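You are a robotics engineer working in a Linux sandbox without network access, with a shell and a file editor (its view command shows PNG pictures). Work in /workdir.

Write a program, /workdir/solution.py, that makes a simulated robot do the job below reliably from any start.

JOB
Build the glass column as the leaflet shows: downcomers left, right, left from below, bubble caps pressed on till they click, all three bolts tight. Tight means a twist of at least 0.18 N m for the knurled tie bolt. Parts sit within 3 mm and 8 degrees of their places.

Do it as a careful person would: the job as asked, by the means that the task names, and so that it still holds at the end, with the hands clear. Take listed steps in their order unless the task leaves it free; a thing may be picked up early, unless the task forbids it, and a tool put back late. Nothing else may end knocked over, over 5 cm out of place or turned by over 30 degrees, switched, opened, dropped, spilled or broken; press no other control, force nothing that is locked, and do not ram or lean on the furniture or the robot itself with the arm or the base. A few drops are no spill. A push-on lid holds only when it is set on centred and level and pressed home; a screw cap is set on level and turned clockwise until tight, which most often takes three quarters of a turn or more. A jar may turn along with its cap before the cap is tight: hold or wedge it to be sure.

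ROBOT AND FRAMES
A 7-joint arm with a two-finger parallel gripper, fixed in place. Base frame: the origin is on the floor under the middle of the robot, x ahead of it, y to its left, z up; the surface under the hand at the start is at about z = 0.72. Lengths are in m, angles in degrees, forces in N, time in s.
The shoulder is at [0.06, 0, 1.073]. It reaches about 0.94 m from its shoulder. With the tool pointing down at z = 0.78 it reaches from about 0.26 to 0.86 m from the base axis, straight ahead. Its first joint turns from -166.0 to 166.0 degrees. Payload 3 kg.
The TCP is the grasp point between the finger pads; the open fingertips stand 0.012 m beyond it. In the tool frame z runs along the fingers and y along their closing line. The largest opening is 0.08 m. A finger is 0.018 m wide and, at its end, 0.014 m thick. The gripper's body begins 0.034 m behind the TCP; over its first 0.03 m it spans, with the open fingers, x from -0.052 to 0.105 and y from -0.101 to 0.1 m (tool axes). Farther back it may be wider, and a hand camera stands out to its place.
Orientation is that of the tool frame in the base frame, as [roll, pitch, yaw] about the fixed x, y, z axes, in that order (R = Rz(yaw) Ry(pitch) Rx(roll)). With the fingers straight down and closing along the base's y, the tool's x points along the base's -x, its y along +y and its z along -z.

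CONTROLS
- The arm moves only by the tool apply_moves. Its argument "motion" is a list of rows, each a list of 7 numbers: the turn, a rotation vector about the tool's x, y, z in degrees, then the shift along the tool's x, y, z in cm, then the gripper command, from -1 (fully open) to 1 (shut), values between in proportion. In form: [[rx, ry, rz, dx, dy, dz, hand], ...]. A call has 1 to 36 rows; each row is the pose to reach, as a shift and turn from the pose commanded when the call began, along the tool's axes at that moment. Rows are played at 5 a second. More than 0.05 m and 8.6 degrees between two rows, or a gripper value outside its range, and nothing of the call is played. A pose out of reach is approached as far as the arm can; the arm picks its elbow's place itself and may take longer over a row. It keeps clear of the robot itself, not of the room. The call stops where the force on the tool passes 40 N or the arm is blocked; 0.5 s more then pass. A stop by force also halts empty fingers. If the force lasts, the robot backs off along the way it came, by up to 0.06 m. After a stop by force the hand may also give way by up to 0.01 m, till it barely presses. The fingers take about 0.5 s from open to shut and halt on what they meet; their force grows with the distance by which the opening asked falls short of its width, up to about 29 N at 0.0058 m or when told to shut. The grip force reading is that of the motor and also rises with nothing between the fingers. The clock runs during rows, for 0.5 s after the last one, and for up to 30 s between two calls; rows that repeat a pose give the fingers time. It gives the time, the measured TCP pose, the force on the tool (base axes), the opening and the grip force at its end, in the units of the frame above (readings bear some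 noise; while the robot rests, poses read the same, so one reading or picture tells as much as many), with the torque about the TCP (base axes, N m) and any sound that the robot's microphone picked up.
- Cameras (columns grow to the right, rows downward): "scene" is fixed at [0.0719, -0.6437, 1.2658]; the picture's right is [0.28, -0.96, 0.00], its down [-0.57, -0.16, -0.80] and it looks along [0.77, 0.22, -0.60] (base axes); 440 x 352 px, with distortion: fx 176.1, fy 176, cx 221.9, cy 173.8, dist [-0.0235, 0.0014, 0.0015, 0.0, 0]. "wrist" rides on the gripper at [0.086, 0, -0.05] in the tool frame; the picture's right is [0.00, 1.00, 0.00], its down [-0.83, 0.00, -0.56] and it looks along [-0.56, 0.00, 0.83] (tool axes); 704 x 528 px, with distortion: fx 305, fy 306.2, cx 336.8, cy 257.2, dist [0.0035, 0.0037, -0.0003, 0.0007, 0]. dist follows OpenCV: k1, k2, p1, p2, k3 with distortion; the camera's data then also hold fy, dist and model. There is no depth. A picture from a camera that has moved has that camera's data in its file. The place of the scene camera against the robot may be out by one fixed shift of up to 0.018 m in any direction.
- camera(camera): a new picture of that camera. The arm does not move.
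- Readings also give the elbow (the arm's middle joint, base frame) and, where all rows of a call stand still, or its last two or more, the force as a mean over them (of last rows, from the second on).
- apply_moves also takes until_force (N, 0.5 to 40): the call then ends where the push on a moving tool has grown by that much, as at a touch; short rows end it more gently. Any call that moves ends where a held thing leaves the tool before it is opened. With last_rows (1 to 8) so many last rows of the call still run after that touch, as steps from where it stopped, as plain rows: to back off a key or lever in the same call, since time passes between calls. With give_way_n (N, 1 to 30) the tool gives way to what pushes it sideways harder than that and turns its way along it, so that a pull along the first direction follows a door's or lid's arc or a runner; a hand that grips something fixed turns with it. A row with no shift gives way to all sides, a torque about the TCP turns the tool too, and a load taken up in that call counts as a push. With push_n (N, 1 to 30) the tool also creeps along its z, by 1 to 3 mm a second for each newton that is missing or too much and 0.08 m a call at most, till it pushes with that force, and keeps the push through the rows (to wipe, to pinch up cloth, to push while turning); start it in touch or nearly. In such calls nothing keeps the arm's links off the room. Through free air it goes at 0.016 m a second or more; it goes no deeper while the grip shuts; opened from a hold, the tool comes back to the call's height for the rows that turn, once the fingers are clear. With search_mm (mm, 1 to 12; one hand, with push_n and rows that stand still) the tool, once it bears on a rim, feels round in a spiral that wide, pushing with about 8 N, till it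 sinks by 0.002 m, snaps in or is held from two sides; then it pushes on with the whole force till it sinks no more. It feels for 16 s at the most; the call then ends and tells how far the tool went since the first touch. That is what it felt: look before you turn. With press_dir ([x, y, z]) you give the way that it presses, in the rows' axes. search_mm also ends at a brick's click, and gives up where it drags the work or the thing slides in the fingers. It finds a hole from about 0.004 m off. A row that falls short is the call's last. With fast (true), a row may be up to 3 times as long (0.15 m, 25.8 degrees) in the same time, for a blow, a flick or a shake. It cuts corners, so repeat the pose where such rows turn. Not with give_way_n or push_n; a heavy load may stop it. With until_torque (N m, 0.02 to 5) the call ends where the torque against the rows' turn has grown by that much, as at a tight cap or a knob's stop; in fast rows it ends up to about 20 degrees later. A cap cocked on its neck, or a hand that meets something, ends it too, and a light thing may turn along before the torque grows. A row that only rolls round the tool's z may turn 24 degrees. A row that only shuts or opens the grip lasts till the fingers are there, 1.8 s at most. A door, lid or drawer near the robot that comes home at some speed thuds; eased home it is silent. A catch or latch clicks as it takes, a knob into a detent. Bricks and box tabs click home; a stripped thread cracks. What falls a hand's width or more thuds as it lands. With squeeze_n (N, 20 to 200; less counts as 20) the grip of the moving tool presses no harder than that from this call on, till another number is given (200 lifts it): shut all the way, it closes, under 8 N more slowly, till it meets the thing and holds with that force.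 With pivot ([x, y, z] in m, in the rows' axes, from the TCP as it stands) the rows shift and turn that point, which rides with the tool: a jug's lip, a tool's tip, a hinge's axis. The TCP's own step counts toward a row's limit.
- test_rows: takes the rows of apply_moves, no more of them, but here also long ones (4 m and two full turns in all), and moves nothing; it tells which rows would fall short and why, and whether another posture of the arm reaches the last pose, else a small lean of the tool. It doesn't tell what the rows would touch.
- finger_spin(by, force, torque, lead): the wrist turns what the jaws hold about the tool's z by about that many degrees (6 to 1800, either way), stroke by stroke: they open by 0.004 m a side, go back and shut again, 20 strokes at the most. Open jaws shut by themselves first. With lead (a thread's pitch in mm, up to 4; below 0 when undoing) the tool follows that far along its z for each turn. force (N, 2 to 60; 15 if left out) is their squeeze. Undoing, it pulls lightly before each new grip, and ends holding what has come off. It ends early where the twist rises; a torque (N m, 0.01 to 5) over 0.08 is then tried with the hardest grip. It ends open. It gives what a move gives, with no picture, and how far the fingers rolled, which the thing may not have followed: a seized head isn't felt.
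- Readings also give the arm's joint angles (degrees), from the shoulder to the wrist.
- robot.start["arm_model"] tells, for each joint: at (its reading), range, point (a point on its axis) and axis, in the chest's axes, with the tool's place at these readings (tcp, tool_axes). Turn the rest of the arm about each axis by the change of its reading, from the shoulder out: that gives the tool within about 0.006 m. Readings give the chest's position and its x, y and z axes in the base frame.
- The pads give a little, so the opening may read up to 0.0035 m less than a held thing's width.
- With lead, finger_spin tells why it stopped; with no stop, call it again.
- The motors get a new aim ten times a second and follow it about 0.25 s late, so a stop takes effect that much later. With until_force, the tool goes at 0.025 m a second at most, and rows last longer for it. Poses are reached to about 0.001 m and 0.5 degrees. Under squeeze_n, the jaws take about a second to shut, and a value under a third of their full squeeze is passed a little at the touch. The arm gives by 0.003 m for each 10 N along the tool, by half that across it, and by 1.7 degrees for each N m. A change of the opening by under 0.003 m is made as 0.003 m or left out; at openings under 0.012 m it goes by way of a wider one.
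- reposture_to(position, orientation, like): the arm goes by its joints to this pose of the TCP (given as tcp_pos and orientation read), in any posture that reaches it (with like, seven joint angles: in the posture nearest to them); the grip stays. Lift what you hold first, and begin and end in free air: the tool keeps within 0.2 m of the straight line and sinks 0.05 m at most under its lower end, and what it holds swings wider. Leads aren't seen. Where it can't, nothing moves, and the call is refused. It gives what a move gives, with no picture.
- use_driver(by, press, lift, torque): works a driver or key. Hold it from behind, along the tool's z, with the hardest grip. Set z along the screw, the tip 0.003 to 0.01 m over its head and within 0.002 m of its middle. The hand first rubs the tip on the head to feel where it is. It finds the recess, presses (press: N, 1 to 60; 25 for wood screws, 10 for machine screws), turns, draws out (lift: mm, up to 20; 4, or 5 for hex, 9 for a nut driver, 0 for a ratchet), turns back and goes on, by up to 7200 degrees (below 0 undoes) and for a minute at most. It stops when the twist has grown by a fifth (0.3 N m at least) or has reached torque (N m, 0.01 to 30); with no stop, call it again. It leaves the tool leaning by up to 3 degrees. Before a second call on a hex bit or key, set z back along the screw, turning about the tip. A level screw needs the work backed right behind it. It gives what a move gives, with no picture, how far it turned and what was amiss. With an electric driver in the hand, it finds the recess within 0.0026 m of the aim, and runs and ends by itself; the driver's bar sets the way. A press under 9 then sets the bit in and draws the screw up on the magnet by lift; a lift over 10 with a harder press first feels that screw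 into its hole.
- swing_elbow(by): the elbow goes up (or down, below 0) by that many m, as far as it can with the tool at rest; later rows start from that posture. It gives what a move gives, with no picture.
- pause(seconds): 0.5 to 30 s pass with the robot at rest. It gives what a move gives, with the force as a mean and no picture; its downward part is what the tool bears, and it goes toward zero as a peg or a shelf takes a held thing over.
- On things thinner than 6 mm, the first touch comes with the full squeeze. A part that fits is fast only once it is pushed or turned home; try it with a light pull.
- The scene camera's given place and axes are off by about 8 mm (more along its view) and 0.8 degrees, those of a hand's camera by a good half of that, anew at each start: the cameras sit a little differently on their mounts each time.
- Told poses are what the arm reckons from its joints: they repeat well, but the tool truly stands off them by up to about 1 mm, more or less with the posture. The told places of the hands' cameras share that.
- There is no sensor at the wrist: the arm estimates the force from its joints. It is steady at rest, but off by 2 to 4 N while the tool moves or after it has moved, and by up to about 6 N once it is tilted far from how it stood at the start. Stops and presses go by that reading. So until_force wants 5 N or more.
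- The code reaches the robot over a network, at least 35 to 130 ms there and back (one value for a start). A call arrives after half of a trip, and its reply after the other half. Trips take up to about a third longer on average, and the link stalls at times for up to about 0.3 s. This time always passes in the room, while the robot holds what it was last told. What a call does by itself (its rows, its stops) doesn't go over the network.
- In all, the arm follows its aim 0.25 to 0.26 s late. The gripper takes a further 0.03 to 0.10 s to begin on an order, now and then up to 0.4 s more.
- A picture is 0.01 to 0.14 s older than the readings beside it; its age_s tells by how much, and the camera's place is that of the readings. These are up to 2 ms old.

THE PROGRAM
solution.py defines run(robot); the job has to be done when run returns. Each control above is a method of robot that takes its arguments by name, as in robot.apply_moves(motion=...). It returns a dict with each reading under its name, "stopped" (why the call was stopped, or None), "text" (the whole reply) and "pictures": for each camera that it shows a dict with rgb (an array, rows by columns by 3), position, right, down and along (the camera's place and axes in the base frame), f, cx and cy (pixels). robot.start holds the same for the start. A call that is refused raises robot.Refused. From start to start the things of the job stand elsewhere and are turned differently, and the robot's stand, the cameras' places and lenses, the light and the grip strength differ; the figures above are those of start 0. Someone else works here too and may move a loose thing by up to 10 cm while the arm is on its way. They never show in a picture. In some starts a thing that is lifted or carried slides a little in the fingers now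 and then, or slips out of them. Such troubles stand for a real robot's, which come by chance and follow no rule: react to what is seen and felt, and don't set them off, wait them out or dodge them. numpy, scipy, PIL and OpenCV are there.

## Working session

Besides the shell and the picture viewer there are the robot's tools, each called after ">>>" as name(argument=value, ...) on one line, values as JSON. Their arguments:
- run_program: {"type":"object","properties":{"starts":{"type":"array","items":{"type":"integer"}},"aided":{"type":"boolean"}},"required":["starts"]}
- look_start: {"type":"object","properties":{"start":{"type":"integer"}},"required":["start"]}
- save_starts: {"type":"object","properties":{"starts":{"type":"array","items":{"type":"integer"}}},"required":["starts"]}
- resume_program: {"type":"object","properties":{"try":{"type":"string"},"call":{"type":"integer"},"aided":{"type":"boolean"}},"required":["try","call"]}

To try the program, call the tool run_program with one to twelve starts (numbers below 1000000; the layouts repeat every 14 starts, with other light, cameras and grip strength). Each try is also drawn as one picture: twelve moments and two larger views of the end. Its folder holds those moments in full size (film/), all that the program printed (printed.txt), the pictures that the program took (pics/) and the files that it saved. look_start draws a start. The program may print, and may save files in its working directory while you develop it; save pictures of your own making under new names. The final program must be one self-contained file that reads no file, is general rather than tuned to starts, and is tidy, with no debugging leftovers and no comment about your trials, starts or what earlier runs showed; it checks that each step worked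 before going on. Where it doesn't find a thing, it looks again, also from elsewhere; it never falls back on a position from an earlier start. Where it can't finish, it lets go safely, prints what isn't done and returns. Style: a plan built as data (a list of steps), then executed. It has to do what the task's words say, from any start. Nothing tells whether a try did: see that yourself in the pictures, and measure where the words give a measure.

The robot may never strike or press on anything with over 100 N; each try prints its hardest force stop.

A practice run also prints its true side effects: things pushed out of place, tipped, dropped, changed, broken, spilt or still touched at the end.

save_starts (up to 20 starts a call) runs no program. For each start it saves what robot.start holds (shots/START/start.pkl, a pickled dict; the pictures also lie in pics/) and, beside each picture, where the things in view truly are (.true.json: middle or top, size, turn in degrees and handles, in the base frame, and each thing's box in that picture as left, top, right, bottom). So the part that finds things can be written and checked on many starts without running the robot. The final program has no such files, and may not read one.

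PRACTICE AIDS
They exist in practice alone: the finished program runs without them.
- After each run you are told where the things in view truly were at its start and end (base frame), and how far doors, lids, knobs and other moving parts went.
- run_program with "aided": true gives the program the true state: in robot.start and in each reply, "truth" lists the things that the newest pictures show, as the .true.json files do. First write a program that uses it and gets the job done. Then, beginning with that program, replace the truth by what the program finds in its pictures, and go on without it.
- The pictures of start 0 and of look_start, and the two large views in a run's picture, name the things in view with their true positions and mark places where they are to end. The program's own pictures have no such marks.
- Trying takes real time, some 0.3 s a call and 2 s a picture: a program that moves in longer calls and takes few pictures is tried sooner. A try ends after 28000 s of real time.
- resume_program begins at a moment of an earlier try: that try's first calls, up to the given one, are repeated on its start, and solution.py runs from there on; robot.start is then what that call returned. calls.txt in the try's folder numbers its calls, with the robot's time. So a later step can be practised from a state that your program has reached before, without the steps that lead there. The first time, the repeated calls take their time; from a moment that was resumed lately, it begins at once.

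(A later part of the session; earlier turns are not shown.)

View /workdir/runs/013_start1/film.png

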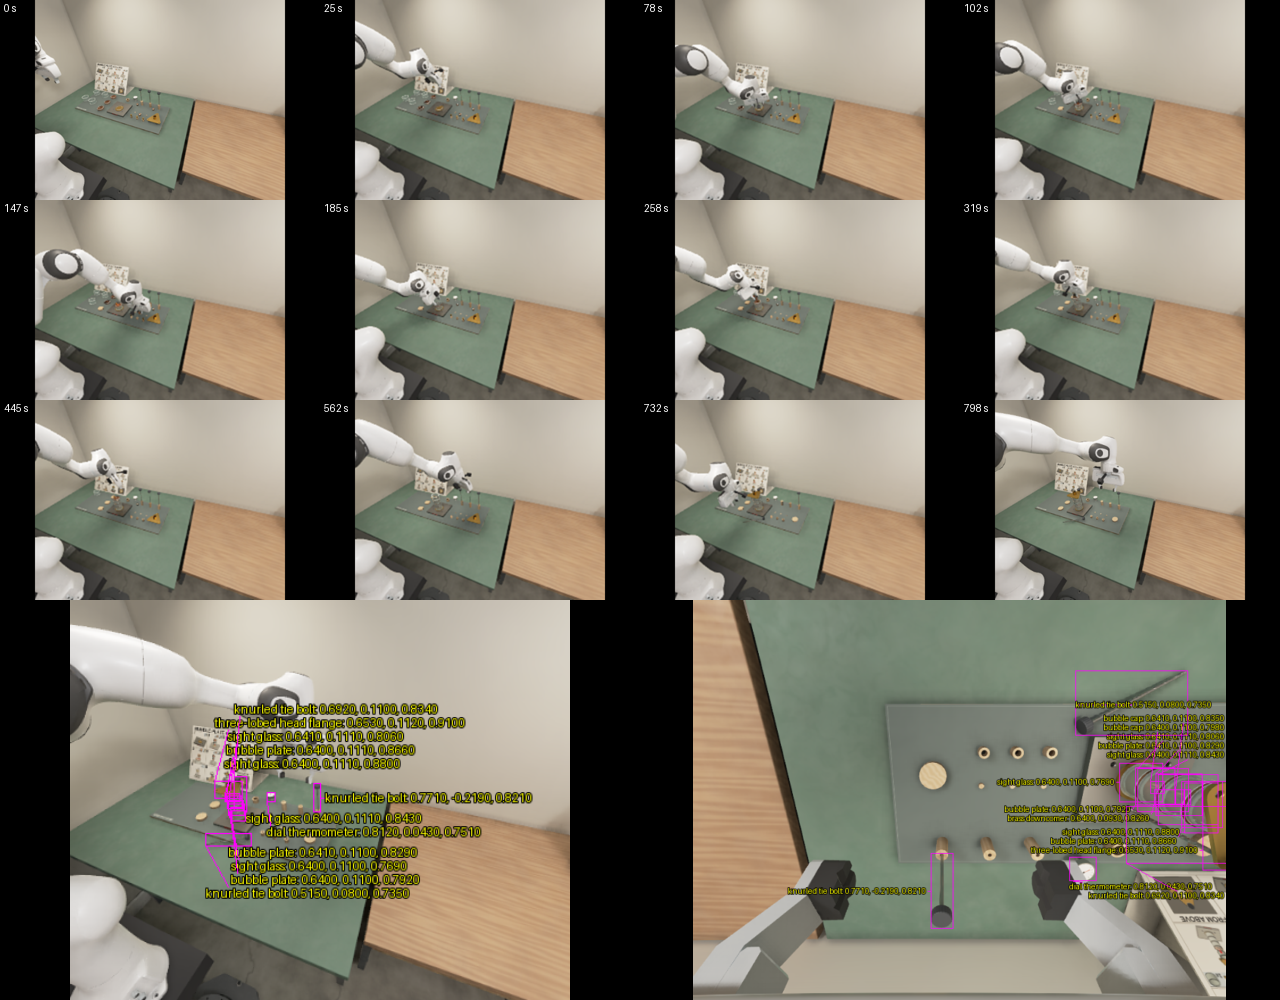

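```bash
cd /workdir; ls; wc -l src/*.py; cat build.py; cat src/a_head.py src/b_kit.py
```

```text
build.py
dev
pics
runs
shots
solution.py
src
start0
tab.py
  101 src/a_head.py
  141 src/b_kit.py
  229 src/c_view.py
  116 src/d_find.py
   98 src/e_arm.py
  128 src/f_plan.py
  366 src/g_job.py
 1179 total
"""build.py dev [RUN 'step title' [STEPS]] | final"""
import glob,sys,re,pickle,base64
s=''.join(open(f).read() for f in sorted(glob.glob('/workdir/src/[a-z]_*.py')))
if sys.argv[1]=='final':
    s=''.join(l for l in s.splitlines(True) if not l.rstrip().endswith('# dev'))
else:
    r=None;n=99
    if len(sys.argv)==3: n=int(sys.argv[2])
    if len(sys.argv)>3:
        c=[c for c in pickle.load(open(f'/workdir/runs/{sys.argv[2]}/cps.pkl','rb')).values() if c['next']==sys.argv[3]][0]
        r=base64.b64encode(pickle.dumps(c)).decode(); print('resume at call',c['n'])
        if len(sys.argv)>4: n=int(sys.argv[4])
    s+=open('/workdir/dev/hook.py').read()+f'RESUME={r!r}\nSTEPS={n}\n'
compile(s,'solution.py','exec'); open('/workdir/solution.py','w').write(s); print(len(s.splitlines()),'lines')
"""Builds the bubble plate column with a fixed arm, a two-finger hand and its wrist camera."""
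from dataclasses import dataclass, field, replace
from functools import cached_property
from itertools import product, takewhile

import cv2
import numpy as np
from scipy.spatial import cKDTree
from scipy.spatial.transform import Rotation

UP = np.array([0.0, 0.0, 1.0])
MM = 0.001


class Trouble(Exception):
    """A step did not work."""


def rot(vector):
    return Rotation.from_rotvec(vector, degrees=True).as_matrix()


def rotvec(matrix):
    return Rotation.from_matrix(matrix).as_rotvec(degrees=True)


def yawed(angle):
    return rot(UP * angle)


def toward(angle):
    return np.array([np.cos(np.radians(angle)), np.sin(np.radians(angle)), 0.0])


def bearing(vector):
    return float(np.degrees(np.arctan2(vector[1], vector[0])))


def wrap(angle, period=360.0):
    return (angle + period / 2) % period - period / 2


def norm(vector):
    return np.linalg.norm(vector, axis=-1)


def unit(vector):
    return vector / np.maximum(norm(vector), 1e-12)[..., None]


def level(point, z=0.0):
    return np.array([point[0], point[1], z])


def angle_between(a, b):
    return float(np.degrees(np.arccos(np.clip(unit(a) @ unit(b), -1, 1))))
def turn_onto(a, b):
    """The smallest rotation that takes one direction to another."""
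    return rot(unit(np.cross(a, b)) * angle_between(a, b))


def circle(radius, count):
    angles = np.linspace(0, 2 * np.pi, count, endpoint=False)
    return radius * np.stack([np.cos(angles), np.sin(angles), 0 * angles], -1)


class Placed:
    """Anything with an origin (at) and axes."""

    def point(self, x=0.0, y=0.0, z=0.0):
        return self.at + self.axes @ [x, y, z]

    def local(self, points):
        return (points - self.at) @ self.axes

    def spun(self, angle):
        return replace(self, axes=self.axes @ yawed(angle))

    def shifted(self, shift):
        return replace(self, at=self.at + shift)

    def raised(self, height):
        return self.shifted(UP * height)

    def turned(self, turn, pivot):
        return replace(self, at=pivot + turn @ (self.at - pivot), axes=turn @ self.axes)

    def seen_from(self, frame):
        return replace(self, at=frame.local(self.at), axes=frame.axes.T @ self.axes)

    def carried_by(self, frame):
        return replace(self, at=frame.point(*self.at), axes=frame.axes @ self.axes)


@dataclass(eq=False)
class Pose(Placed):
    """The TCP and the tool's axes."""
    at: np.ndarray
    axes: np.ndarray


# ---------------------------------------------------------------- the kit

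ANY, DARK, LIGHT, WARM, COOL = range(5)  # how the inside of an edge differs from its outside


@dataclass(eq=False)
class Shape:
    """A piece of the kit in mm, z up from its lowest point as it stands."""
    name: str
    drums: list                                 # solid: (inner radius, outer radius, from z, to z)
    rings: list = field(default_factory=list)   # round edges: (radius, z, cue[, x, y])
    sides: list = field(default_factory=list)   # flanks of cylinders: (radius, from z, to z, cue)
    lines: list = field(default_factory=list)   # straight edges, anticlockwise: (from, to, cue)
    face: tuple = ()                            # what catches the eye: (inner radius, outer radius, z, cue)
    grip: tuple = ()                            # where it is held: (width, z, the most that the hand may lean)
    period: float = 0.0                         # the turn after which it looks the same; 0 if round
    lying: float = 0.0                          # its tilt when it has fallen over
    clear: bool = False                         # its own body hides none of its edges

    @property
    def height(self):
        return max(drum[3] for drum in self.drums) * MM

    @property
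    def radius(self):
        return max(drum[1] for drum in self.drums) * MM

    @cached_property
    def extent(self):
        """How far it reaches from its axis."""
        return norm(self.skin[:, :2]).max()

    @cached_property
    def skin(self):
        """Points (m) on its outside."""
        rims = [circle(outer, int(8 + 2 * outer)) + UP * z for _, outer, low, high in self.drums
                for z in np.linspace(low, high, 2 + int((high - low) / 12))]
        return np.vstack(rims + [np.linspace(start, end, 30) for start, end, _ in self.lines]) * MM


@dataclass(eq=False)
class Thing(Placed):
    """A shape somewhere, and the share of its edges that the pictures bore out."""
    shape: Shape
    at: np.ndarray
    axes: np.ndarray = field(default_factory=lambda: np.eye(3))
    score: float = 0.0

    @property
    def skin(self):
        return self.at + self.shape.skin @ self.axes.T

    @property
    def top(self):
        return self.point(z=self.shape.height)

    @property
    def middle(self):
        return self.point(z=self.shape.height / 2)

    @property
    def tilt(self):
        return angle_between(self.axes[:, 2], UP)

    @property
    def yaw(self):
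        return bearing(self.axes[:, 0])


TABLE = 0.72
BOARD = np.array([(-0.12, -0.42, -0.012), (0.18, 0.42, 0.0)])  # corners, from the middle of the foot
STEEL = [(-70, -85, 16), (80, -85, 16), (80, 85, 16), (-70, 85, 16)]
LOBES = circle(52, 3)
DOWNCOMER_OFFSET = 18

FOOT = Shape(
    "foot", drums=[(0, 35, 16, 20), (24.7, 26.6, 20, 25)], face=(0, 35, 20, WARM), period=360,
    rings=[(35, 20, WARM), (35, 16, WARM)],
    lines=[(STEEL[k - 1], STEEL[k], ANY) for k in range(4)])
GLASS = Shape(
    "glass", drums=[(27, 30, 0, 34)], face=(26, 31, 34, LIGHT), grip=(60, 19, 35), clear=True,
    rings=[(29.7, 33.8, LIGHT), (27.1, 33.8, DARK), (29.8, 1.1, LIGHT), (26.9, 1.1, DARK)])
PLATE = Shape(
    "plate", face=(0, 30, 8, WARM), grip=(12, 19.5, 15), period=360,
    drums=[(24.9, 26.6, 0, 11), (24.7, 25.5, 11, 13), (24, 29.8, 5, 8), (0, 25, 5, 6), (0, 6, 6, 20.5), (0, 4.3, 20.5, 22)],
    rings=[(29.9, 8, WARM), (29.8, 5, WARM), (26.6, 8, COOL), (25, 8, WARM), (24.7, 13, WARM), (4.3, 22, DARK),
           (5.3, 8, ANY, DOWNCOMER_OFFSET, 0), (4.1, 6, COOL, DOWNCOMER_OFFSET, 0)])
DOWNCOMER = Shape(
    "downcomer", drums=[(0, 4, 0, 16), (0, 6, 16, 32)], face=(0, 6, 28, WARM), grip=(12, 28, 45),
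    rings=[(6, 32, ANY), (2.8, 32, DARK), (3.6, 0.4, WARM)], sides=[(6, 17, 31, WARM), (4, 2, 15, WARM)])
CAP = Shape(
    "cap", drums=[(6, 9.8, 0, 15), (0, 9, 15, 16.6), (0, 5, 16.6, 18)], face=(0, 10, 16, WARM), grip=(20, 12, 30),
    rings=[(9.2, 16.6, WARM), (9.7, 0, WARM)], sides=[(9.9, 1, 15, WARM)])
FLANGE = Shape(
    "flange", drums=[(24.9, 26.6, 0, 5), (0, 37, 5, 10), (10.5, 13.5, 10, 34.5), (11.2, 12.3, 34.5, 36)],
    face=(0, 45, 10, WARM), grip=(27, 24, 30), period=120,
    rings=[(11.1, 36, ANY)] + [(4.5, 10, ANY, x, y) for x, y, _ in LOBES], sides=[(13.4, 11, 34, ANY)],
    lines=[tuple(lobe + 12 * toward(120 * k - 60) + UP * 10 for lobe in LOBES[[k - 1, k]]) + (ANY,) for k in range(3)])
BOLT = Shape(
    "bolt", drums=[(0, 3, 0, 166), (0, 12.7, 166, 178)], face=(0, 13, 176, DARK), grip=(26, 173, 45),
    rings=[(12.8, 177.7, DARK), (12.7, 166.5, DARK)], sides=[(12.9, 167, 177, DARK), (3, 4, 160, ANY)])
THERMOMETER = Shape(
    "thermometer", drums=[(0, 10, 0, 19), (0, 13, 19, 25), (0, 20.8, 25, 38)],
    face=(0, 17, 38, LIGHT), grip=(42, 30.5, 45), period=360, lying=65,
    rings=[(19, 38, LIGHT), (20.8, 37.5, ANY), (20.8, 25.3, ANY)], sides=[(20.9, 26, 37, ANY), (10, 2, 18, LIGHT)],
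    lines=[((3, -0.7, 38), (13, -0.7, 38), DARK), ((13, 0.7, 38), (3, 0.7, 38), DARK)])

HOLDERS = {  # for each part: the drum of its holders, and their places on the board (m from the middle of the foot)
    PLATE: ((0, 16, 0, 12), [(-0.05, 0.17), (0.04, 0.17), (0.13, 0.17)]),
    FLANGE: ((0, 16, 0, 12), [(-0.005, -0.345)]),
    DOWNCOMER: ((4.5, 9, 0, 18), [(-0.045, -0.15), (-0.045, -0.205), (-0.045, -0.26)]),
    CAP: ((0, 5, 0, 6), [(0.015, -0.15), (0.015, -0.205), (0.015, -0.26)]),
    BOLT: ((3.5, 9, 0, 45), [(0.13, -0.16), (0.13, -0.245), (0.13, -0.33)]),
    THERMOMETER: ((10.5, 15, 0, 22), [(0.13, 0.0)])}


class Board:
    """The board that the kit comes on, placed by the foot as it first stands."""

    def __init__(self, foot):
        self.frame = foot
        self.holders_of = {part: [Thing(Shape("holder", [drum]), foot.point(x, y)) for x, y in places]
                           for part, (drum, places) in HOLDERS.items()}
        self.holders = sum(self.holders_of.values(), [])
        self.leaflet = np.array([foot.point(0.2 + 0.18 * up, y, 0.27 * up - 0.012)
                                 for up in np.linspace(0, 1, 16) for y in np.linspace(0.08, 0.49, 20)])

    def ground(self, points):
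        """The height of the board or the table under each point."""
        local = self.frame.local(points)[..., :2]
        return self.frame.at[2] + BOARD[0, 2] * ((local < BOARD[0, :2]) | (local > BOARD[1, :2])).any(-1)

    def lift(self, thing):
        """How far a thing is above the ground."""
        return float((thing.skin[:, 2] - self.ground(thing.skin)).min())

    def grid(self, step, beyond):
        x, y = np.meshgrid(*(np.arange(low - beyond, high + beyond, step) for low, high in BOARD.T[:2]))
        return self.frame.at + np.stack([x, y, 0 * x], -1) @ self.frame.axes.T
```

```bash
cd /workdir; cat src/c_view.py src/d_find.py
```

```text
# ---------------------------------------------------------------- pictures

def finger_boxes(opening):
    """The fingers as boxes (low corner, high corner) in the tool frame."""
    half = opening / 2
    steps = [(0.009, half, half + 0.0155, -0.007, 0.012),
             (0.010, half + 0.007, half + 0.021, -0.018, -0.007),
             (0.011, half + 0.008, half + 0.027, -0.034, -0.018)]
    return ([[(-x, y0, z0), (x, y1, z1)] for x, y0, y1, z0, z1 in steps]
            + [[(-x, -y1, z0), (x, -y0, z1)] for x, y0, y1, z0, z1 in steps])


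def corners(boxes):
    pick = np.array([[i, j, k] for i in (0, 1) for j in (0, 1) for k in (0, 1)])
    return np.array(boxes)[:, pick, np.arange(3)]


class View:
    """A picture of the wrist camera, whose mount is a shift (mm) and a turn (degrees) off its place (lens) on the tool."""

    def __init__(self, picture, lens, mount, pose, opening):
        self.picture, self.pose, self.opening = picture, pose, opening
        self.rgb = cv2.GaussianBlur(np.asarray(picture["rgb"], np.float32), (0, 0), 0.7)
        left, _, right = np.linalg.svd(np.array([picture["right"], picture["down"], picture["along"]]).T)
        self.told = pose.point(*lens), left @ right
        self.mount(mount)
        self.mask_hand()

    def mount(self, mount):
        self.eye = self.told[0] + self.told[1] @ mount[:3] * MM
        self.axes = self.told[1] @ rot(mount[3:])

    def mask_hand(self):
        self.free = np.zeros(self.rgb.shape[:2], np.uint8)
        self.free[5:-5, 5:-5] = 1
        for box in corners(finger_boxes(self.opening) + [[(-0.02, -0.1, -0.05), (0.02, 0.1, -0.034)]]):
            outline = cv2.convexHull(self.project(self.pose.at + box @ self.pose.axes.T).astype(np.int32))
            cv2.fillConvexPoly(self.free, outline, 0)
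            cv2.polylines(self.free, [outline], True, 0, 5)

    def project(self, points):
        """Pixel coordinates of base-frame points; what is behind the lens falls outside the picture."""
        picture, local = self.picture, (points - self.eye) @ self.axes
        depth = np.maximum(local[..., 2], 1e-6)
        x, y = np.clip(local[..., 0] / depth, -4, 4), np.clip(local[..., 1] / depth, -4, 4)
        k1, k2, p1, p2, k3 = picture.get("dist", (0, 0, 0, 0, 0))
        r = x * x + y * y
        gain = 1 + r * (k1 + r * (k2 + r * k3))
        column = picture["f"] * (x * gain + 2 * p1 * x * y + p2 * (r + 2 * x * x)) + picture["cx"]
        row = picture.get("fy", picture["f"]) * (y * gain + p1 * (r + 2 * y * y) + 2 * p2 * x * y) + picture["cy"]
        return np.stack([column, row], -1) - 0.5

    @staticmethod
    def read(image, pixels, method=cv2.INTER_LINEAR):
        flat = pixels.reshape(-1, 2).astype(np.float32)
        padded = np.resize(flat, (len(flat) // 1024 + 1, 1024, 2))
        values = cv2.remap(image, padded, None, method).reshape(-1, *image.shape[2:])
        return values[:len(flat)].reshape(*pixels.shape[:-1], *image.shape[2:])

    def colour(self, points):
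        return self.read(self.rgb, self.project(points))

    def shows(self, points):
        return self.read(self.free, self.project(points), cv2.INTER_NEAREST) > 0


def warmth(rgb):
    return (rgb[..., 0] - rgb[..., 2]) / (rgb.mean(-1) + 10)


def inside(shape, points, margin=0.15):
    """Which points (mm, in the shape's frame) lie in its body."""
    radius, z = np.hypot(points[..., 0], points[..., 1]), points[..., 2]
    return np.any([(radius > (inner + margin if inner else -1)) & (radius < outer - margin)
                   & (z > low - 0.01) & (z < high - 0.01) for inner, outer, low, high in shape.drums], 0)


def outline(thing, view, others=()):
    """The edges of a thing that a view shows: points (m, its own frame), tangents, outward directions, cues."""
    shape, eye = thing.shape, (view.eye - thing.at) @ thing.axes / MM
    edges = []
    for radius, z, cue, *centre in shape.rings:
        out = circle(1, int(16 + 2 * radius))
        edges.append((out * radius + [*(centre or (0, 0)), z], np.cross(UP, out), out, cue))
    for radius, low, high, cue in shape.sides:
        if norm(eye[:2]) > 2 * radius:
            for sign in (-1, 1):
                out = toward(bearing(eye) + sign * np.degrees(np.arccos(radius / norm(eye[:2]))))
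                edges.append((out * radius + np.linspace(UP * low, UP * high, int(5 + (high - low) / 5)), UP, out, cue))
    for start, end, cue in shape.lines:
        along = unit(np.subtract(end, start))
        count = int(np.clip(norm(np.subtract(end, start)) / 3, 12, 32))
        edges.append((np.linspace(start, end, count)[1:-1], along, np.cross(along, UP), cue))
    points, tangents, outs = (np.vstack([np.broadcast_to(edge[k], edge[0].shape) for edge in edges]) for k in range(3))
    cues = np.concatenate([np.full(len(edge[0]), edge[3]) for edge in edges])
    rays = points[:, None] + unit(eye - points)[:, None] * np.geomspace(0.6, 70, 36)[:, None]
    seen = view.shows(thing.at + points * MM @ thing.axes.T)
    for other in (thing, *others):
        if not other.shape.clear and norm(other.middle - thing.middle) < 0.06 + thing.shape.height / 2:
            seen &= ~inside(other.shape, ((thing.at - other.at) / MM + rays @ thing.axes.T) @ other.axes).any(1)
    return points[seen] * MM, tangents[seen], outs[seen], cues[seen]


def edge_pixels(thing, view, points, tangents, outs):
    """Where edges fall in the picture, and their outward normals there."""
    pixels, ahead, beyond = (view.project(thing.at + (points + 1e-4 * step) @ thing.axes.T) for step in (0, tangents, outs))
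    normals = unit(ahead - pixels)[:, ::-1] * [1, -1]
    return pixels, normals * np.where(((beyond - pixels) * normals).sum(1) < 0, -1, 1)[:, None]


def edge_profiles(view, pixels, normals, cues, reach):
    """Along each normal, in half pixels: the strength of an edge there, and whether it is of the expected kind."""
    offsets = np.arange(-2 * np.ceil(reach) - 4, 2 * np.ceil(reach) + 5) / 2
    rgb = view.read(view.rgb, pixels[:, None] + offsets[:, None] * normals[:, None], cv2.INTER_CUBIC)
    strength = norm(rgb[:, 4:-2] - rgb[:, 2:-4])
    lighter = (rgb[:, 2:-4] - rgb[:, 4:-2]).sum(-1)
    warmer = warmth(rgb[:, :-6]) - warmth(rgb[:, 6:])
    fitting = np.choose(cues[:, None], [True, lighter < 0, lighter > 0, warmer > 0.07, warmer < -0.07])
    return offsets[3:-3], strength, fitting


def nearest_edges(view, pixels, normals, cues, reach):
    """How far along each normal the picture has the edge; nan where it has none."""
    offsets, strength, fitting = edge_profiles(view, pixels, normals, cues, reach)
    before, here, after = strength[:, :-2], strength[:, 1:-1], strength[:, 2:]
    peaks = (here >= after) & (here > before) & (here > 4) & fitting[:, 1:-1]
    merit = peaks * np.sqrt(here) * np.exp(-(offsets[1:-1] / reach) ** 2)
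    best = np.arange(len(pixels)), merit.argmax(1)
    fraction = (before[best] - after[best]) / np.minimum(before[best] - 2 * here[best] + after[best], -1e-6) / 4
    return np.where(merit[best] > 0, offsets[1:-1][best[1]] + fraction, np.nan)


def adjust(views, pose_of, spread, reaches=(3, 2, 2), start=None, others=()):
    """Fits the parameters of pose_of (prior: zero, give or take spread) to the edges in the views.

    Returns them and the thing, scored by the share of its edges that the pictures bear out.
    """
    spread = np.array(spread, float)
    values = np.zeros(len(spread)) if start is None else np.array(start, float)
    free, score = np.flatnonzero(spread), 0.0
    for reach in reaches:
        slopes, misses = [], []
        for view in views:
            thing = pose_of(values)
            points, tangents, outs, cues = outline(thing, view, others)
            if len(points) < 8:
                continue
            pixels, normals = edge_pixels(thing, view, points, tangents, outs)
            grain = max(1.0, view.picture["f"] * 0.55 * MM / norm(thing.top - view.eye))
            misses.append(nearest_edges(view, pixels, normals, cues, reach * grain) / grain)
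            columns = []
            for nudge in np.eye(len(values))[free] * 0.01:
                moved = pose_of(values + nudge)
                columns.append(((view.project(moved.at + points @ moved.axes.T) - pixels) * normals).sum(1) / 0.01)
            slopes.append(np.transpose(columns) / grain)
        if not misses:
            break
        slopes, misses = np.vstack(slopes), np.concatenate(misses)
        found, misses, step = ~np.isnan(misses), np.nan_to_num(misses), np.zeros(len(free))
        for _ in range(8):
            weighted = slopes.T * found / (1 + ((misses - slopes @ step) / (reach / 4)) ** 2)
            step = np.linalg.solve(weighted @ slopes + np.diag(spread[free] ** -2),
                                   weighted @ misses - values[free] / spread[free] ** 2)
        values[free] += step
        score = float(np.mean(found & (abs(misses - slopes @ step) < 1.0)))
    return values, replace(pose_of(values), score=score)


def best_shift(views, thing, directions, span, others=()):
    """The shift (mm along two directions, up to span) at which a thing's edges match the pictures best."""
    steps = np.linspace(-span, span, 2 * int(np.clip(span * 2, 6, 25)) + 1)
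    shifts = np.stack(np.meshgrid(steps, steps), -1).reshape(-1, 2)
    merit = np.zeros(len(shifts))
    for view in views:
        points, tangents, outs, cues = outline(thing, view, others)
        if len(points) < 8:
            continue
        pixels, normals = edge_pixels(thing, view, points, tangents, outs)
        moved = view.project(thing.at + points @ thing.axes.T + (shifts * MM @ directions)[:, None])
        along = ((moved - pixels) * normals).sum(-1)
        offsets, strength, fitting = edge_profiles(view, pixels, normals, cues, abs(along).max() + 1)
        strength = (strength * fitting)[np.arange(len(points)), np.rint((along - offsets[0]) * 2).astype(int)]
        merit += (strength / (strength + 15)).sum(1)
    return shifts[np.argmax(merit - 1e-6 * norm(shifts))]


def best_turn(views, thing, reach, others=()):
    """A thing turned about its own axis to where its holes, corners or marks match the pictures best."""
    marks = replace(thing.shape, rings=[ring for ring in thing.shape.rings if ring[3:]], sides=[])

    def merit(angle):
        turned, total = replace(thing.spun(angle), shape=marks), 0.0
        for view in views:
            points, tangents, outs, cues = outline(turned, view, others)
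            if len(points):
                _, strength, fitting = edge_profiles(view, *edge_pixels(turned, view, points, tangents, outs), cues, reach)
                strength = np.minimum((strength * fitting).max(1), np.median((strength * fitting).max(1)))
                total += ((strength - 5) / (strength + 15)).sum()
        return total

    return thing.spun(max(np.arange(0, thing.shape.period, 4), key=merit, default=0))


def displaced(thing, frame, pivot, change):
    """A thing shifted (mm) along and turned (degrees) about the axes of a frame at a pivot."""
    return thing.turned(rot(frame @ change[3:]), pivot).shifted(frame @ change[:3] * MM)


def locate(views, thing, spread, span=0, frame=np.eye(3), pivot=None, others=()):
    """Refines a thing's pose; spread tells how far it may be off in shift (mm) and turn (degrees)."""
    pivot = thing.at if pivot is None else pivot
    start = np.zeros(6)
    if span:
        loosest = np.argsort(spread[:3])[1:]
        start[loosest] = best_shift(views, thing, frame.T[loosest], span, others)
    return adjust(views, lambda change: displaced(thing, frame, pivot, change), spread, start=start, others=others)[1]


def calibrate(views, foot):
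    """The camera's mount and the foot's pose that best explain several views of the foot."""
    def pose_of(values):
        for view in views:
            view.mount(values[:6])
        return displaced(foot, np.eye(3), foot.at, values[6:])

    values, foot = adjust(views, pose_of, [5, 5, 5, 0.6, 0.6, 0.6, 8, 8, 2, 0, 0, 3], (24, 18, 12, 8, 5, 3, 2, 2))
    return values[:6], foot
# ---------------------------------------------------------------- finding things

CELL = 0.0015
SEEN = 0.47  # the share of its edges that a thing has to show


def steepness(view, points, covers=()):
    """How steeply a view looks down on points; 0 where it doesn't show them or one of the covers is in the way."""
    free = view.free.copy()
    for cover in covers:
        cv2.fillConvexPoly(free, cv2.convexHull(view.project(cover).astype(np.int32)), 0)
    return view.read(cv2.erode(free, None), view.project(points), cv2.INTER_NEAREST) * unit(view.eye - points)[..., 2]


def spots(views, grid, face, count, covers=()):
    """The points of a level grid around which the pictures look most like a face."""
    inner, outer, _, cue = face
    steep, rgb = np.zeros(grid.shape[:2]), np.zeros(grid.shape, np.float32)
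    for view in views:
        here = steepness(view, grid, covers)
        rgb[here > steep] = view.colour(grid)[here > steep]
        steep = np.maximum(steep, here)
    lightness, shown = np.log(rgb.mean(-1) + 10), (steep > 0).astype(np.float32)
    tone = {WARM: warmth(rgb) + 0.4 * lightness, LIGHT: lightness, DARK: -lightness}[cue]
    band = max(4, (outer - inner) / 3)
    half = int((outer + band) * MM / CELL)
    x, y = np.mgrid[-half:half + 1, -half:half + 1] * CELL / MM
    off = np.maximum(inner - np.hypot(x, y), np.hypot(x, y) - outer)

    def contrast(quarter):
        masks = [(quarter & zone) / (quarter & zone).sum() for zone in (off <= 0, (off > 0) & (off <= band))]
        shares = [cv2.filter2D(shown, -1, mask) for mask in masks]
        means = [cv2.filter2D(tone * shown, -1, mask) / np.maximum(share, 0.1) for mask, share in zip(masks, shares)]
        return (means[0] - means[1]) * (np.minimum(*shares) > 0.3)

    merit = np.sort([contrast((x * sx >= 0) & (y * sy >= 0)) for sx in (-1, 1) for sy in (-1, 1)], 0)[:3].mean(0)
    peaks = (merit > 0.02) & (merit == cv2.dilate(merit, np.ones((half * 4 // 3 | 1,) * 2)))
    return list(grid[peaks][np.argsort(-merit[peaks])[:count]])


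def views_of(views, point, count=3):
    """The views that show a point, the steepest first."""
    steep = [steepness(view, point + circle(0.012, 6)).min() for view in views]
    return [views[k] for k in np.argsort(steep)[::-1][:count] if steep[k] > 0]


def recognise(views, thing, others=()):
    """Fits a rough guess to the views: across the first one, then along its line of sight, then freely."""
    thing = locate(views[:1], thing, [5, 5, 0, 0, 0, 0], 6 + thing.shape.radius / MM / 4, others=others)
    if len(views) > 1:
        sight = unit(views[0].eye - thing.middle)
        directions = np.array([sight, 0.1 * unit(np.cross(sight, views[1].eye - thing.middle))])
        thing = thing.shifted(best_shift(views, thing, directions, 18, others) * MM @ directions)
    for _ in range(2):
        thing = locate(views, thing, [5, 5, 5, 3, 3, 3], pivot=thing.middle, others=others)
    return thing


def plain(shape):
    """A shape without the edges that depend on how it is turned."""
    return replace(shape, rings=[ring for ring in shape.rings if not ring[3:]], lines=[])


def standing_at(views, shape, spot, others=()):
    guess = locate(views[:1], Thing(plain(shape), spot - UP * shape.face[2] * MM), [5, 5, 0, 0, 0, 0], 8, others=others)
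    guess = replace(guess, shape=shape)
    return recognise(views, best_turn(views[:1], guess, 2), others) if guess.score > 0.2 else guess


def tilted_at(views, board, shape, spot, tilt, others=()):
    guesses = []
    for angle in range(0, 360, 20):
        axes = yawed(angle) @ rot([0, tilt, 0])
        guess = Thing(plain(shape), spot - axes[:, 2] * shape.height * 0.7, axes)
        guess = guess.shifted(-UP * board.lift(guess))
        guesses.append(locate(views[:2], guess, [5, 5, 3, 3, 3, 8], 25, pivot=guess.middle, others=others))
    return replace(recognise(views, max(guesses, key=lambda guess: guess.score), others), shape=shape)


def find(views, board, shape, count, known):
    """Up to count things of a shape that the views show on or near the board, apart from the known ones."""
    own = board.holders_of.get(shape, [])
    foreign = [holder for holder in board.holders if holder not in own]
    others, found = board.holders + known, []

    def vacant(point):
        return all(norm((point - thing.middle)[:2]) > thing.shape.radius + 0.003 for thing in known + found + foreign)

    def accept(things):
        for thing in sorted(things, key=lambda thing: -thing.score):
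            if len(found) < count and thing.score > SEEN and -0.006 < board.lift(thing) < 0.024 and vacant(thing.middle):
                found.append(thing)

    covers = [board.leaflet] + [thing.skin for thing in known + foreign if not thing.shape.clear]
    rise = UP * shape.face[2] * MM
    places = spots(views, board.grid(CELL, 0.13) + rise, shape.face, 3 * count + 4, covers) + [holder.at + rise for holder in own]
    places = [(spot, near) for spot in places if vacant(spot) and (near := views_of(views, spot))]
    accept([standing_at(near, shape, spot, others) for spot, near in places])
    for tilt in filter(None, (shape.lying, 18)):
        for spot, near in [place for place in places if vacant(place[0])][:4]:
            if len(found) < count:
                accept([tilted_at(near, board, shape, spot, tilt, others)])
    return found


def find_foot(view):
    """The foot as one view shows it, with its front toward the robot, or None."""
    x, y = np.meshgrid(np.arange(0, 1.0, CELL), np.arange(-0.9, 0.9, CELL))
    grid = np.stack([x, y, 0 * x + TABLE - BOARD[0, 2] + FOOT.face[2] * MM], -1)
    feet = [standing_at([view], FOOT, spot) for spot in spots([view], grid, FOOT.face, 8)]
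    foot = max(feet, key=lambda foot: foot.score, default=None)
    if foot and foot.score > SEEN:
        return replace(foot, axes=yawed(bearing(foot.at) + wrap(foot.yaw - bearing(foot.at), 180)))
    return None
```

```bash
cd /workdir; cat src/e_arm.py src/f_plan.py
```

```text
# ---------------------------------------------------------------- the arm

WIDE, SHUT = 0.08, 0.0
TOUCH = 8  # N


def attitude(heading, lean=0.0):
    """Tool axes with the camera looking along a heading, and the fingers leaning that way from straight down."""
    return yawed(heading) @ rot([0, -lean, 0]) @ np.diag([-1.0, 1.0, -1.0])


class Arm:
    """Moves the tool and keeps track of where it was told to go (aim) and where it is (pose)."""

    def __init__(self, robot):
        self.robot, self.opening, self.heard = robot, WIDE, ""
        self.lens, self.mount = None, np.zeros(6)
        self.note(robot.start)
        self.aim = self.pose
        self.shoulder = np.array(robot.start["chest position"]) + [0.06, 0, 0]

    def note(self, reply):
        self.pose = Pose(np.array(reply["tcp_pos"]), Rotation.from_euler("xyz", reply["orientation"], degrees=True).as_matrix())
        self.force, self.moment, self.width = np.array(reply["wrist_force"]), np.array(reply["moment"]), reply["width"]
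        self.heard += str(reply.get("heard", ""))

    def look(self):
        picture = self.robot.camera(camera="wrist")["pictures"]["wrist"]
        if self.lens is None:
            self.lens = self.pose.local(np.array(picture["position"]))
        return View(picture, self.lens, self.mount, self.pose, self.width)

    def roll(self, pose):
        """How far the last joint is from the middle of its range in a pose."""
        return wrap(bearing(pose.axes[:, 1]) - bearing(pose.at - self.shoulder) - 135)

    def wrist(self, pose):
        back = pose.point(z=-0.207)
        out = back - self.shoulder
        return back - 0.088 * unit(out - pose.axes[:, 2] * (out @ pose.axes[:, 2]))

    def stretch(self, pose):
        """The share of the arm's full length that a pose needs."""
        return norm(self.wrist(pose) - self.shoulder) / 0.7194

    def reaches(self, pose):
        return 0.4 < self.stretch(pose) < 0.988 and abs(self.roll(pose)) < 150

    def between(self, start, end, step=0.04, turn=8.0):
        """Poses along a straight line, rolling the way that the last joint allows."""
        swing = self.roll(end) - self.roll(start) + wrap(bearing(end.at - self.shoulder) - bearing(start.at - self.shoulder))
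        rest = rotvec((yawed(swing) @ start.axes).T @ end.axes)
        count = int(max(norm(end.at - start.at) / step, norm(UP * swing + start.axes @ rest) / turn)) + 1
        return [Pose(start.at + share * (end.at - start.at), yawed(share * swing) @ start.axes @ rot(share * rest))
                for share in np.arange(1, count + 1) / count]

    def play(self, poses, **options):
        """Goes through poses, one a row. Tells whether it got to the last."""
        while poses:
            steps = [pose.seen_from(self.aim) for pose in poses[:36]]
            steps = list(takewhile(lambda step: norm(rotvec(step.axes)) < 150, steps))
            rows = [[*rotvec(step.axes), *step.at * 100, 1 - 2 * self.opening / WIDE] for step in steps]
            reply = self.robot.apply_moves(motion=np.array(rows).tolist(), **options)
            self.note(reply)
            start, end, poses = self.aim, poses[len(rows) - 1], poses[len(rows):]
            if reply["stopped"]:
                way = unit(end.at - start.at)
                on_line = Pose(start.at + way * (way @ (self.pose.at - start.at)), start.axes)
                straight = norm(on_line.at - self.pose.at) < 0.002 and norm(rotvec(start.axes.T @ end.axes)) < 0.2
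                self.aim = on_line if straight and "line" in reply["stopped"] else self.pose
                return False
            trust = 0.3 if norm(end.at - start.at) > 0.02 and "until_force" not in options else 0.0
            self.aim = Pose(end.at + trust * (self.pose.at - end.at), end.axes @ rot(trust * rotvec(end.axes.T @ self.pose.axes)))
        return True

    def go(self, *waypoints, step=0.04):
        """Moves through free air."""
        poses = []
        for start, end in zip((self.aim, *waypoints), waypoints):
            if norm(end.at - start.at) > 1e-4 or norm(rotvec(start.axes.T @ end.axes)) > 0.05:
                poses += self.between(start, end, step) + [end]
        if not self.play(poses):
            raise Trouble("the arm was stopped on its way")

    def feel(self, end, step=0.002, force=TOUCH):
        """Moves slowly, until it touches something. Tells whether it got there."""
        return self.play(self.between(self.aim, end, step) + [end], until_force=force)

    def grip(self, opening, **options):
        self.opening = min(opening, WIDE)
        self.play([self.aim] * 2, **options)

    def relax(self, pushed_from):
        """Takes back the push that has built up since the force read pushed_from."""
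        if self.force[2] - pushed_from[2] > 3 and self.pose.at[2] - self.aim.at[2] > 0.0007:
            self.play([self.aim.raised(self.pose.at[2] - self.aim.at[2])] * 2)


# ---------------------------------------------------------------- room for the hand

PAD = 0.007  # from the TCP to where the pads bear on a part
HAND = [[(-0.025, -0.104, -0.105), (0.025, 0.104, -0.031)],   # boxes in the tool frame: body,
        [(-0.035, -0.06, -0.105), (0.035, 0.06, -0.031)],
        [(-0.055, -0.02, -0.083), (-0.03, 0.02, -0.042)],     # bracket,
        [(0.03, -0.019, -0.088), (0.111, 0.019, -0.043)],     # camera,
        [(-0.033, -0.093, -0.153), (0.033, 0.0, -0.105)],     # plug
        [(-0.048, -0.025, -0.28), (0.048, 0.025, -0.105)],    # and wrist
        [(-0.04, -0.046, -0.28), (0.04, 0.046, -0.105)]]
FOREARM = 0.06  # its radius
ANGLES = np.arange(0, 360, 15)
LEANS = (0, 8, -8, 15, -15, 22, -22, 29, -29, 35, -35, 45, -45)


def open_for(shape):
    return min(shape.grip[0] * MM + 0.01, WIDE)


class Room:
    """The things that the hand has to keep clear of, each as if it reached down to the table."""

    def __init__(self, arm, board, things):
        self.arm, self.board = arm, board
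        points = np.vstack([board.leaflet] + [thing.skin for thing in board.holders + things])
        points = points[np.argsort(-points[:, 2])]
        self.tops = points[np.unique(np.rint(points[:, :2] / 0.002), axis=0, return_index=True)[1]]
        points = np.vstack([self.tops - UP * drop for drop in np.arange(0, 0.3, 0.02)])
        self.points = points[points[:, 2] > board.frame.at[2]]

    def gaps(self, pose, opening, held=None, below=0.02):
        """The distances of the near points and of the ground from the hand, what it holds and the forearm."""
        boxes = np.array(finger_boxes(opening) + HAND)
        lowest = pose.at + corners(boxes).reshape(-1, 3) @ pose.axes.T
        local = pose.local(self.points)
        local = local[(norm(local[:, :2]) < 0.14) & (self.points[:, 2] > lowest[:, 2].min() - below)]
        gaps = [norm(np.maximum(np.maximum(boxes[:, :1] - local, local - boxes[:, 1:]), 0)).min(0)]
        forearm = np.linspace(self.arm.wrist(pose), self.arm.shoulder, 20)[:7]
        tall = self.tops[self.tops[:, 2] > forearm[:, 2].min() - 0.1]
        gaps += [lowest[:, 2] - self.board.ground(lowest), norm(tall - forearm[:, None]).min(0) - FOREARM]
        if held:
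            local, shape = held.carried_by(pose).local(self.points), held.shape
            gaps.append(np.maximum(norm(local[:, :2]) - shape.extent, abs(local[:, 2] - shape.height / 2) - shape.height / 2))
        return np.concatenate(gaps)

    def clear(self, poses, opening, held=None, margin=0.01):
        return all(self.gaps(pose, opening, held).min() > margin for pose in poses)

    def route(self, start, end, opening, held=None):
        """Waypoints straight up, across at the lowest safe height, and straight down."""
        near = norm((end.at - start.at)[:2]) < 0.01
        for height in max(start.at[2], end.at[2]) + np.arange(0, 0.4, 0.015):
            over = [replace(pose, at=level(pose.at, height)) for pose in (start, end)]
            if self.clear(self.arm.between(*over, 0.012, 6), opening, held, 0.004 if near else 0.012):
                return [*over, end]
        raise Trouble("there is no clear way for the hand")

    def grasp(self, thing, angle, lean):
        """The tool's pose to hold a thing, with the fingertips no lower on it than when they don't lean."""
        dip = 0.005 * (np.cos(np.radians(lean)) - 1) + 0.009 * abs(np.sin(np.radians(lean)))
        axes = thing.axes @ attitude(angle, lean)
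        pose = Pose(thing.point(z=thing.shape.grip[1] * MM + dip * (abs(lean) < 35)) - PAD * axes[:, 2], axes)
        tips = pose.at + corners(finger_boxes(open_for(thing.shape))).reshape(-1, 3) @ axes.T
        return pose.raised(np.clip((self.board.ground(tips) - tips[:, 2]).max() + 0.002, 0, 0.007))

    def cost(self, pose, opening):
        """How awkward a pose is; infinite where the hand can't be."""
        if not self.arm.reaches(pose) or pose.axes[2, 2] > -0.6:
            return np.inf
        gaps = self.gaps(pose, opening, below=0.001)
        strain = 60 * max(self.arm.stretch(pose) - 0.97, 0) + 10 * abs(pose.axes[2, 1]) + abs(self.arm.roll(pose)) / 2000
        return np.log1p(np.exp(2 - gaps / 0.003).sum()) + strain if gaps.min() > 0.001 else np.inf

    def transfer(self, thing, goal, keyed=True):
        """The best way to take a thing and put it at a goal: (cost, pose to take it, pose to put it)."""
        shape, best = thing.shape, (np.inf, None, None)
        apart = (ANGLES[:, None] - ANGLES) % (shape.period if keyed and shape.period else 1)
        for lean in LEANS:
            penalty = abs(lean) / 8
            if abs(lean) > shape.grip[2] or penalty > best[0]:
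                break
            takes, puts = ([self.grasp(place, angle, lean) for angle in ANGLES] for place in (thing, goal))
            costs = [np.array([self.cost(pose, open_for(shape)) for pose in poses]) for poses in (takes, puts)]
            rolls = [np.array([self.arm.roll(pose) for pose in poses]) for poses in (takes, puts)]
            swing = abs(rolls[0] - self.arm.roll(self.arm.aim))[:, None] + 1.5 * abs(rolls[0][:, None] - rolls[1])
            total = np.where(apart == 0, costs[0][:, None] + costs[1] + swing / 2000 + penalty, np.inf)
            take, put = np.unravel_index(total.argmin(), total.shape)
            if total[take, put] < best[0]:
                best = total[take, put], takes[take], puts[put]
        return best

    def second_view(self, first, opening):
        """A pose near the first from which the camera sees the same place from another direction."""
        ahead, aside = -unit(level(first.axes[:, 0])), unit(level(first.axes[:, 1]))
        for shift in (0.07 * ahead, 0.06 * aside, -0.06 * aside, 0.035 * ahead, -0.05 * ahead):
            pose = first.shifted(shift + 0.02 * UP)
            if self.arm.reaches(pose) and self.clear(self.arm.between(first, pose, 0.012), opening, margin=0.004):
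                return pose
        return first.raised(0.1)

    def free_places(self, thing):
        """Places within easy reach where a thing can stand by itself, the nearest first."""
        grid = self.board.grid(0.02, 0.1).reshape(-1, 3)
        around = self.board.ground(grid[:, None] + circle(thing.shape.extent + 0.01, 8))
        grid[:, 2] = around[:, 0]
        grid = grid[(np.ptp(around, axis=1) == 0) & (norm((grid - self.arm.shoulder)[:, :2]) < 0.68)]
        grid = grid[cKDTree(self.tops[:, :2]).query(grid[:, :2])[0] > thing.shape.extent + 0.04]
        return [Thing(thing.shape, place) for place in grid[np.argsort(norm(grid - thing.at))]]

    def pull(self, glass):
        """Where the shut fingers start and end, inside a far glass, to slide it nearer."""
        outward, best = bearing(glass.at - self.arm.shoulder), (np.inf, None, None)
        near = cKDTree(self.tops[self.tops[:, 2] < glass.top[2] + 0.02, :2])
        for veer, length, axes in product((0, -20, 20, -40, 40), (0.09, 0.06, 0.04),
                                          (attitude(outward, 33), attitude(outward + 180, -33))):
            way = -toward(outward + veer)
            path = glass.at + np.linspace(0.3, 1, 8)[:, None] * length * way
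            start = Pose(glass.top + 0.002 * UP - 0.012 * toward(outward), axes)
            end = start.shifted(way * (length + 0.005))
            free = near.query(path[:, :2])[0].min() - glass.shape.radius
            overhang = np.mean(self.board.ground(path[-1] + circle(glass.shape.radius, 12)) < glass.at[2] - 0.006)
            cost = (self.cost(start, SHUT) + self.cost(end, SHUT) + abs(veer) / 40 - 30 * length + 10 * overhang
                    + (0.02 / free if free > 0.004 else np.inf))
            if cost < best[0]:
                best = cost, start, end
        return best[1:]
```

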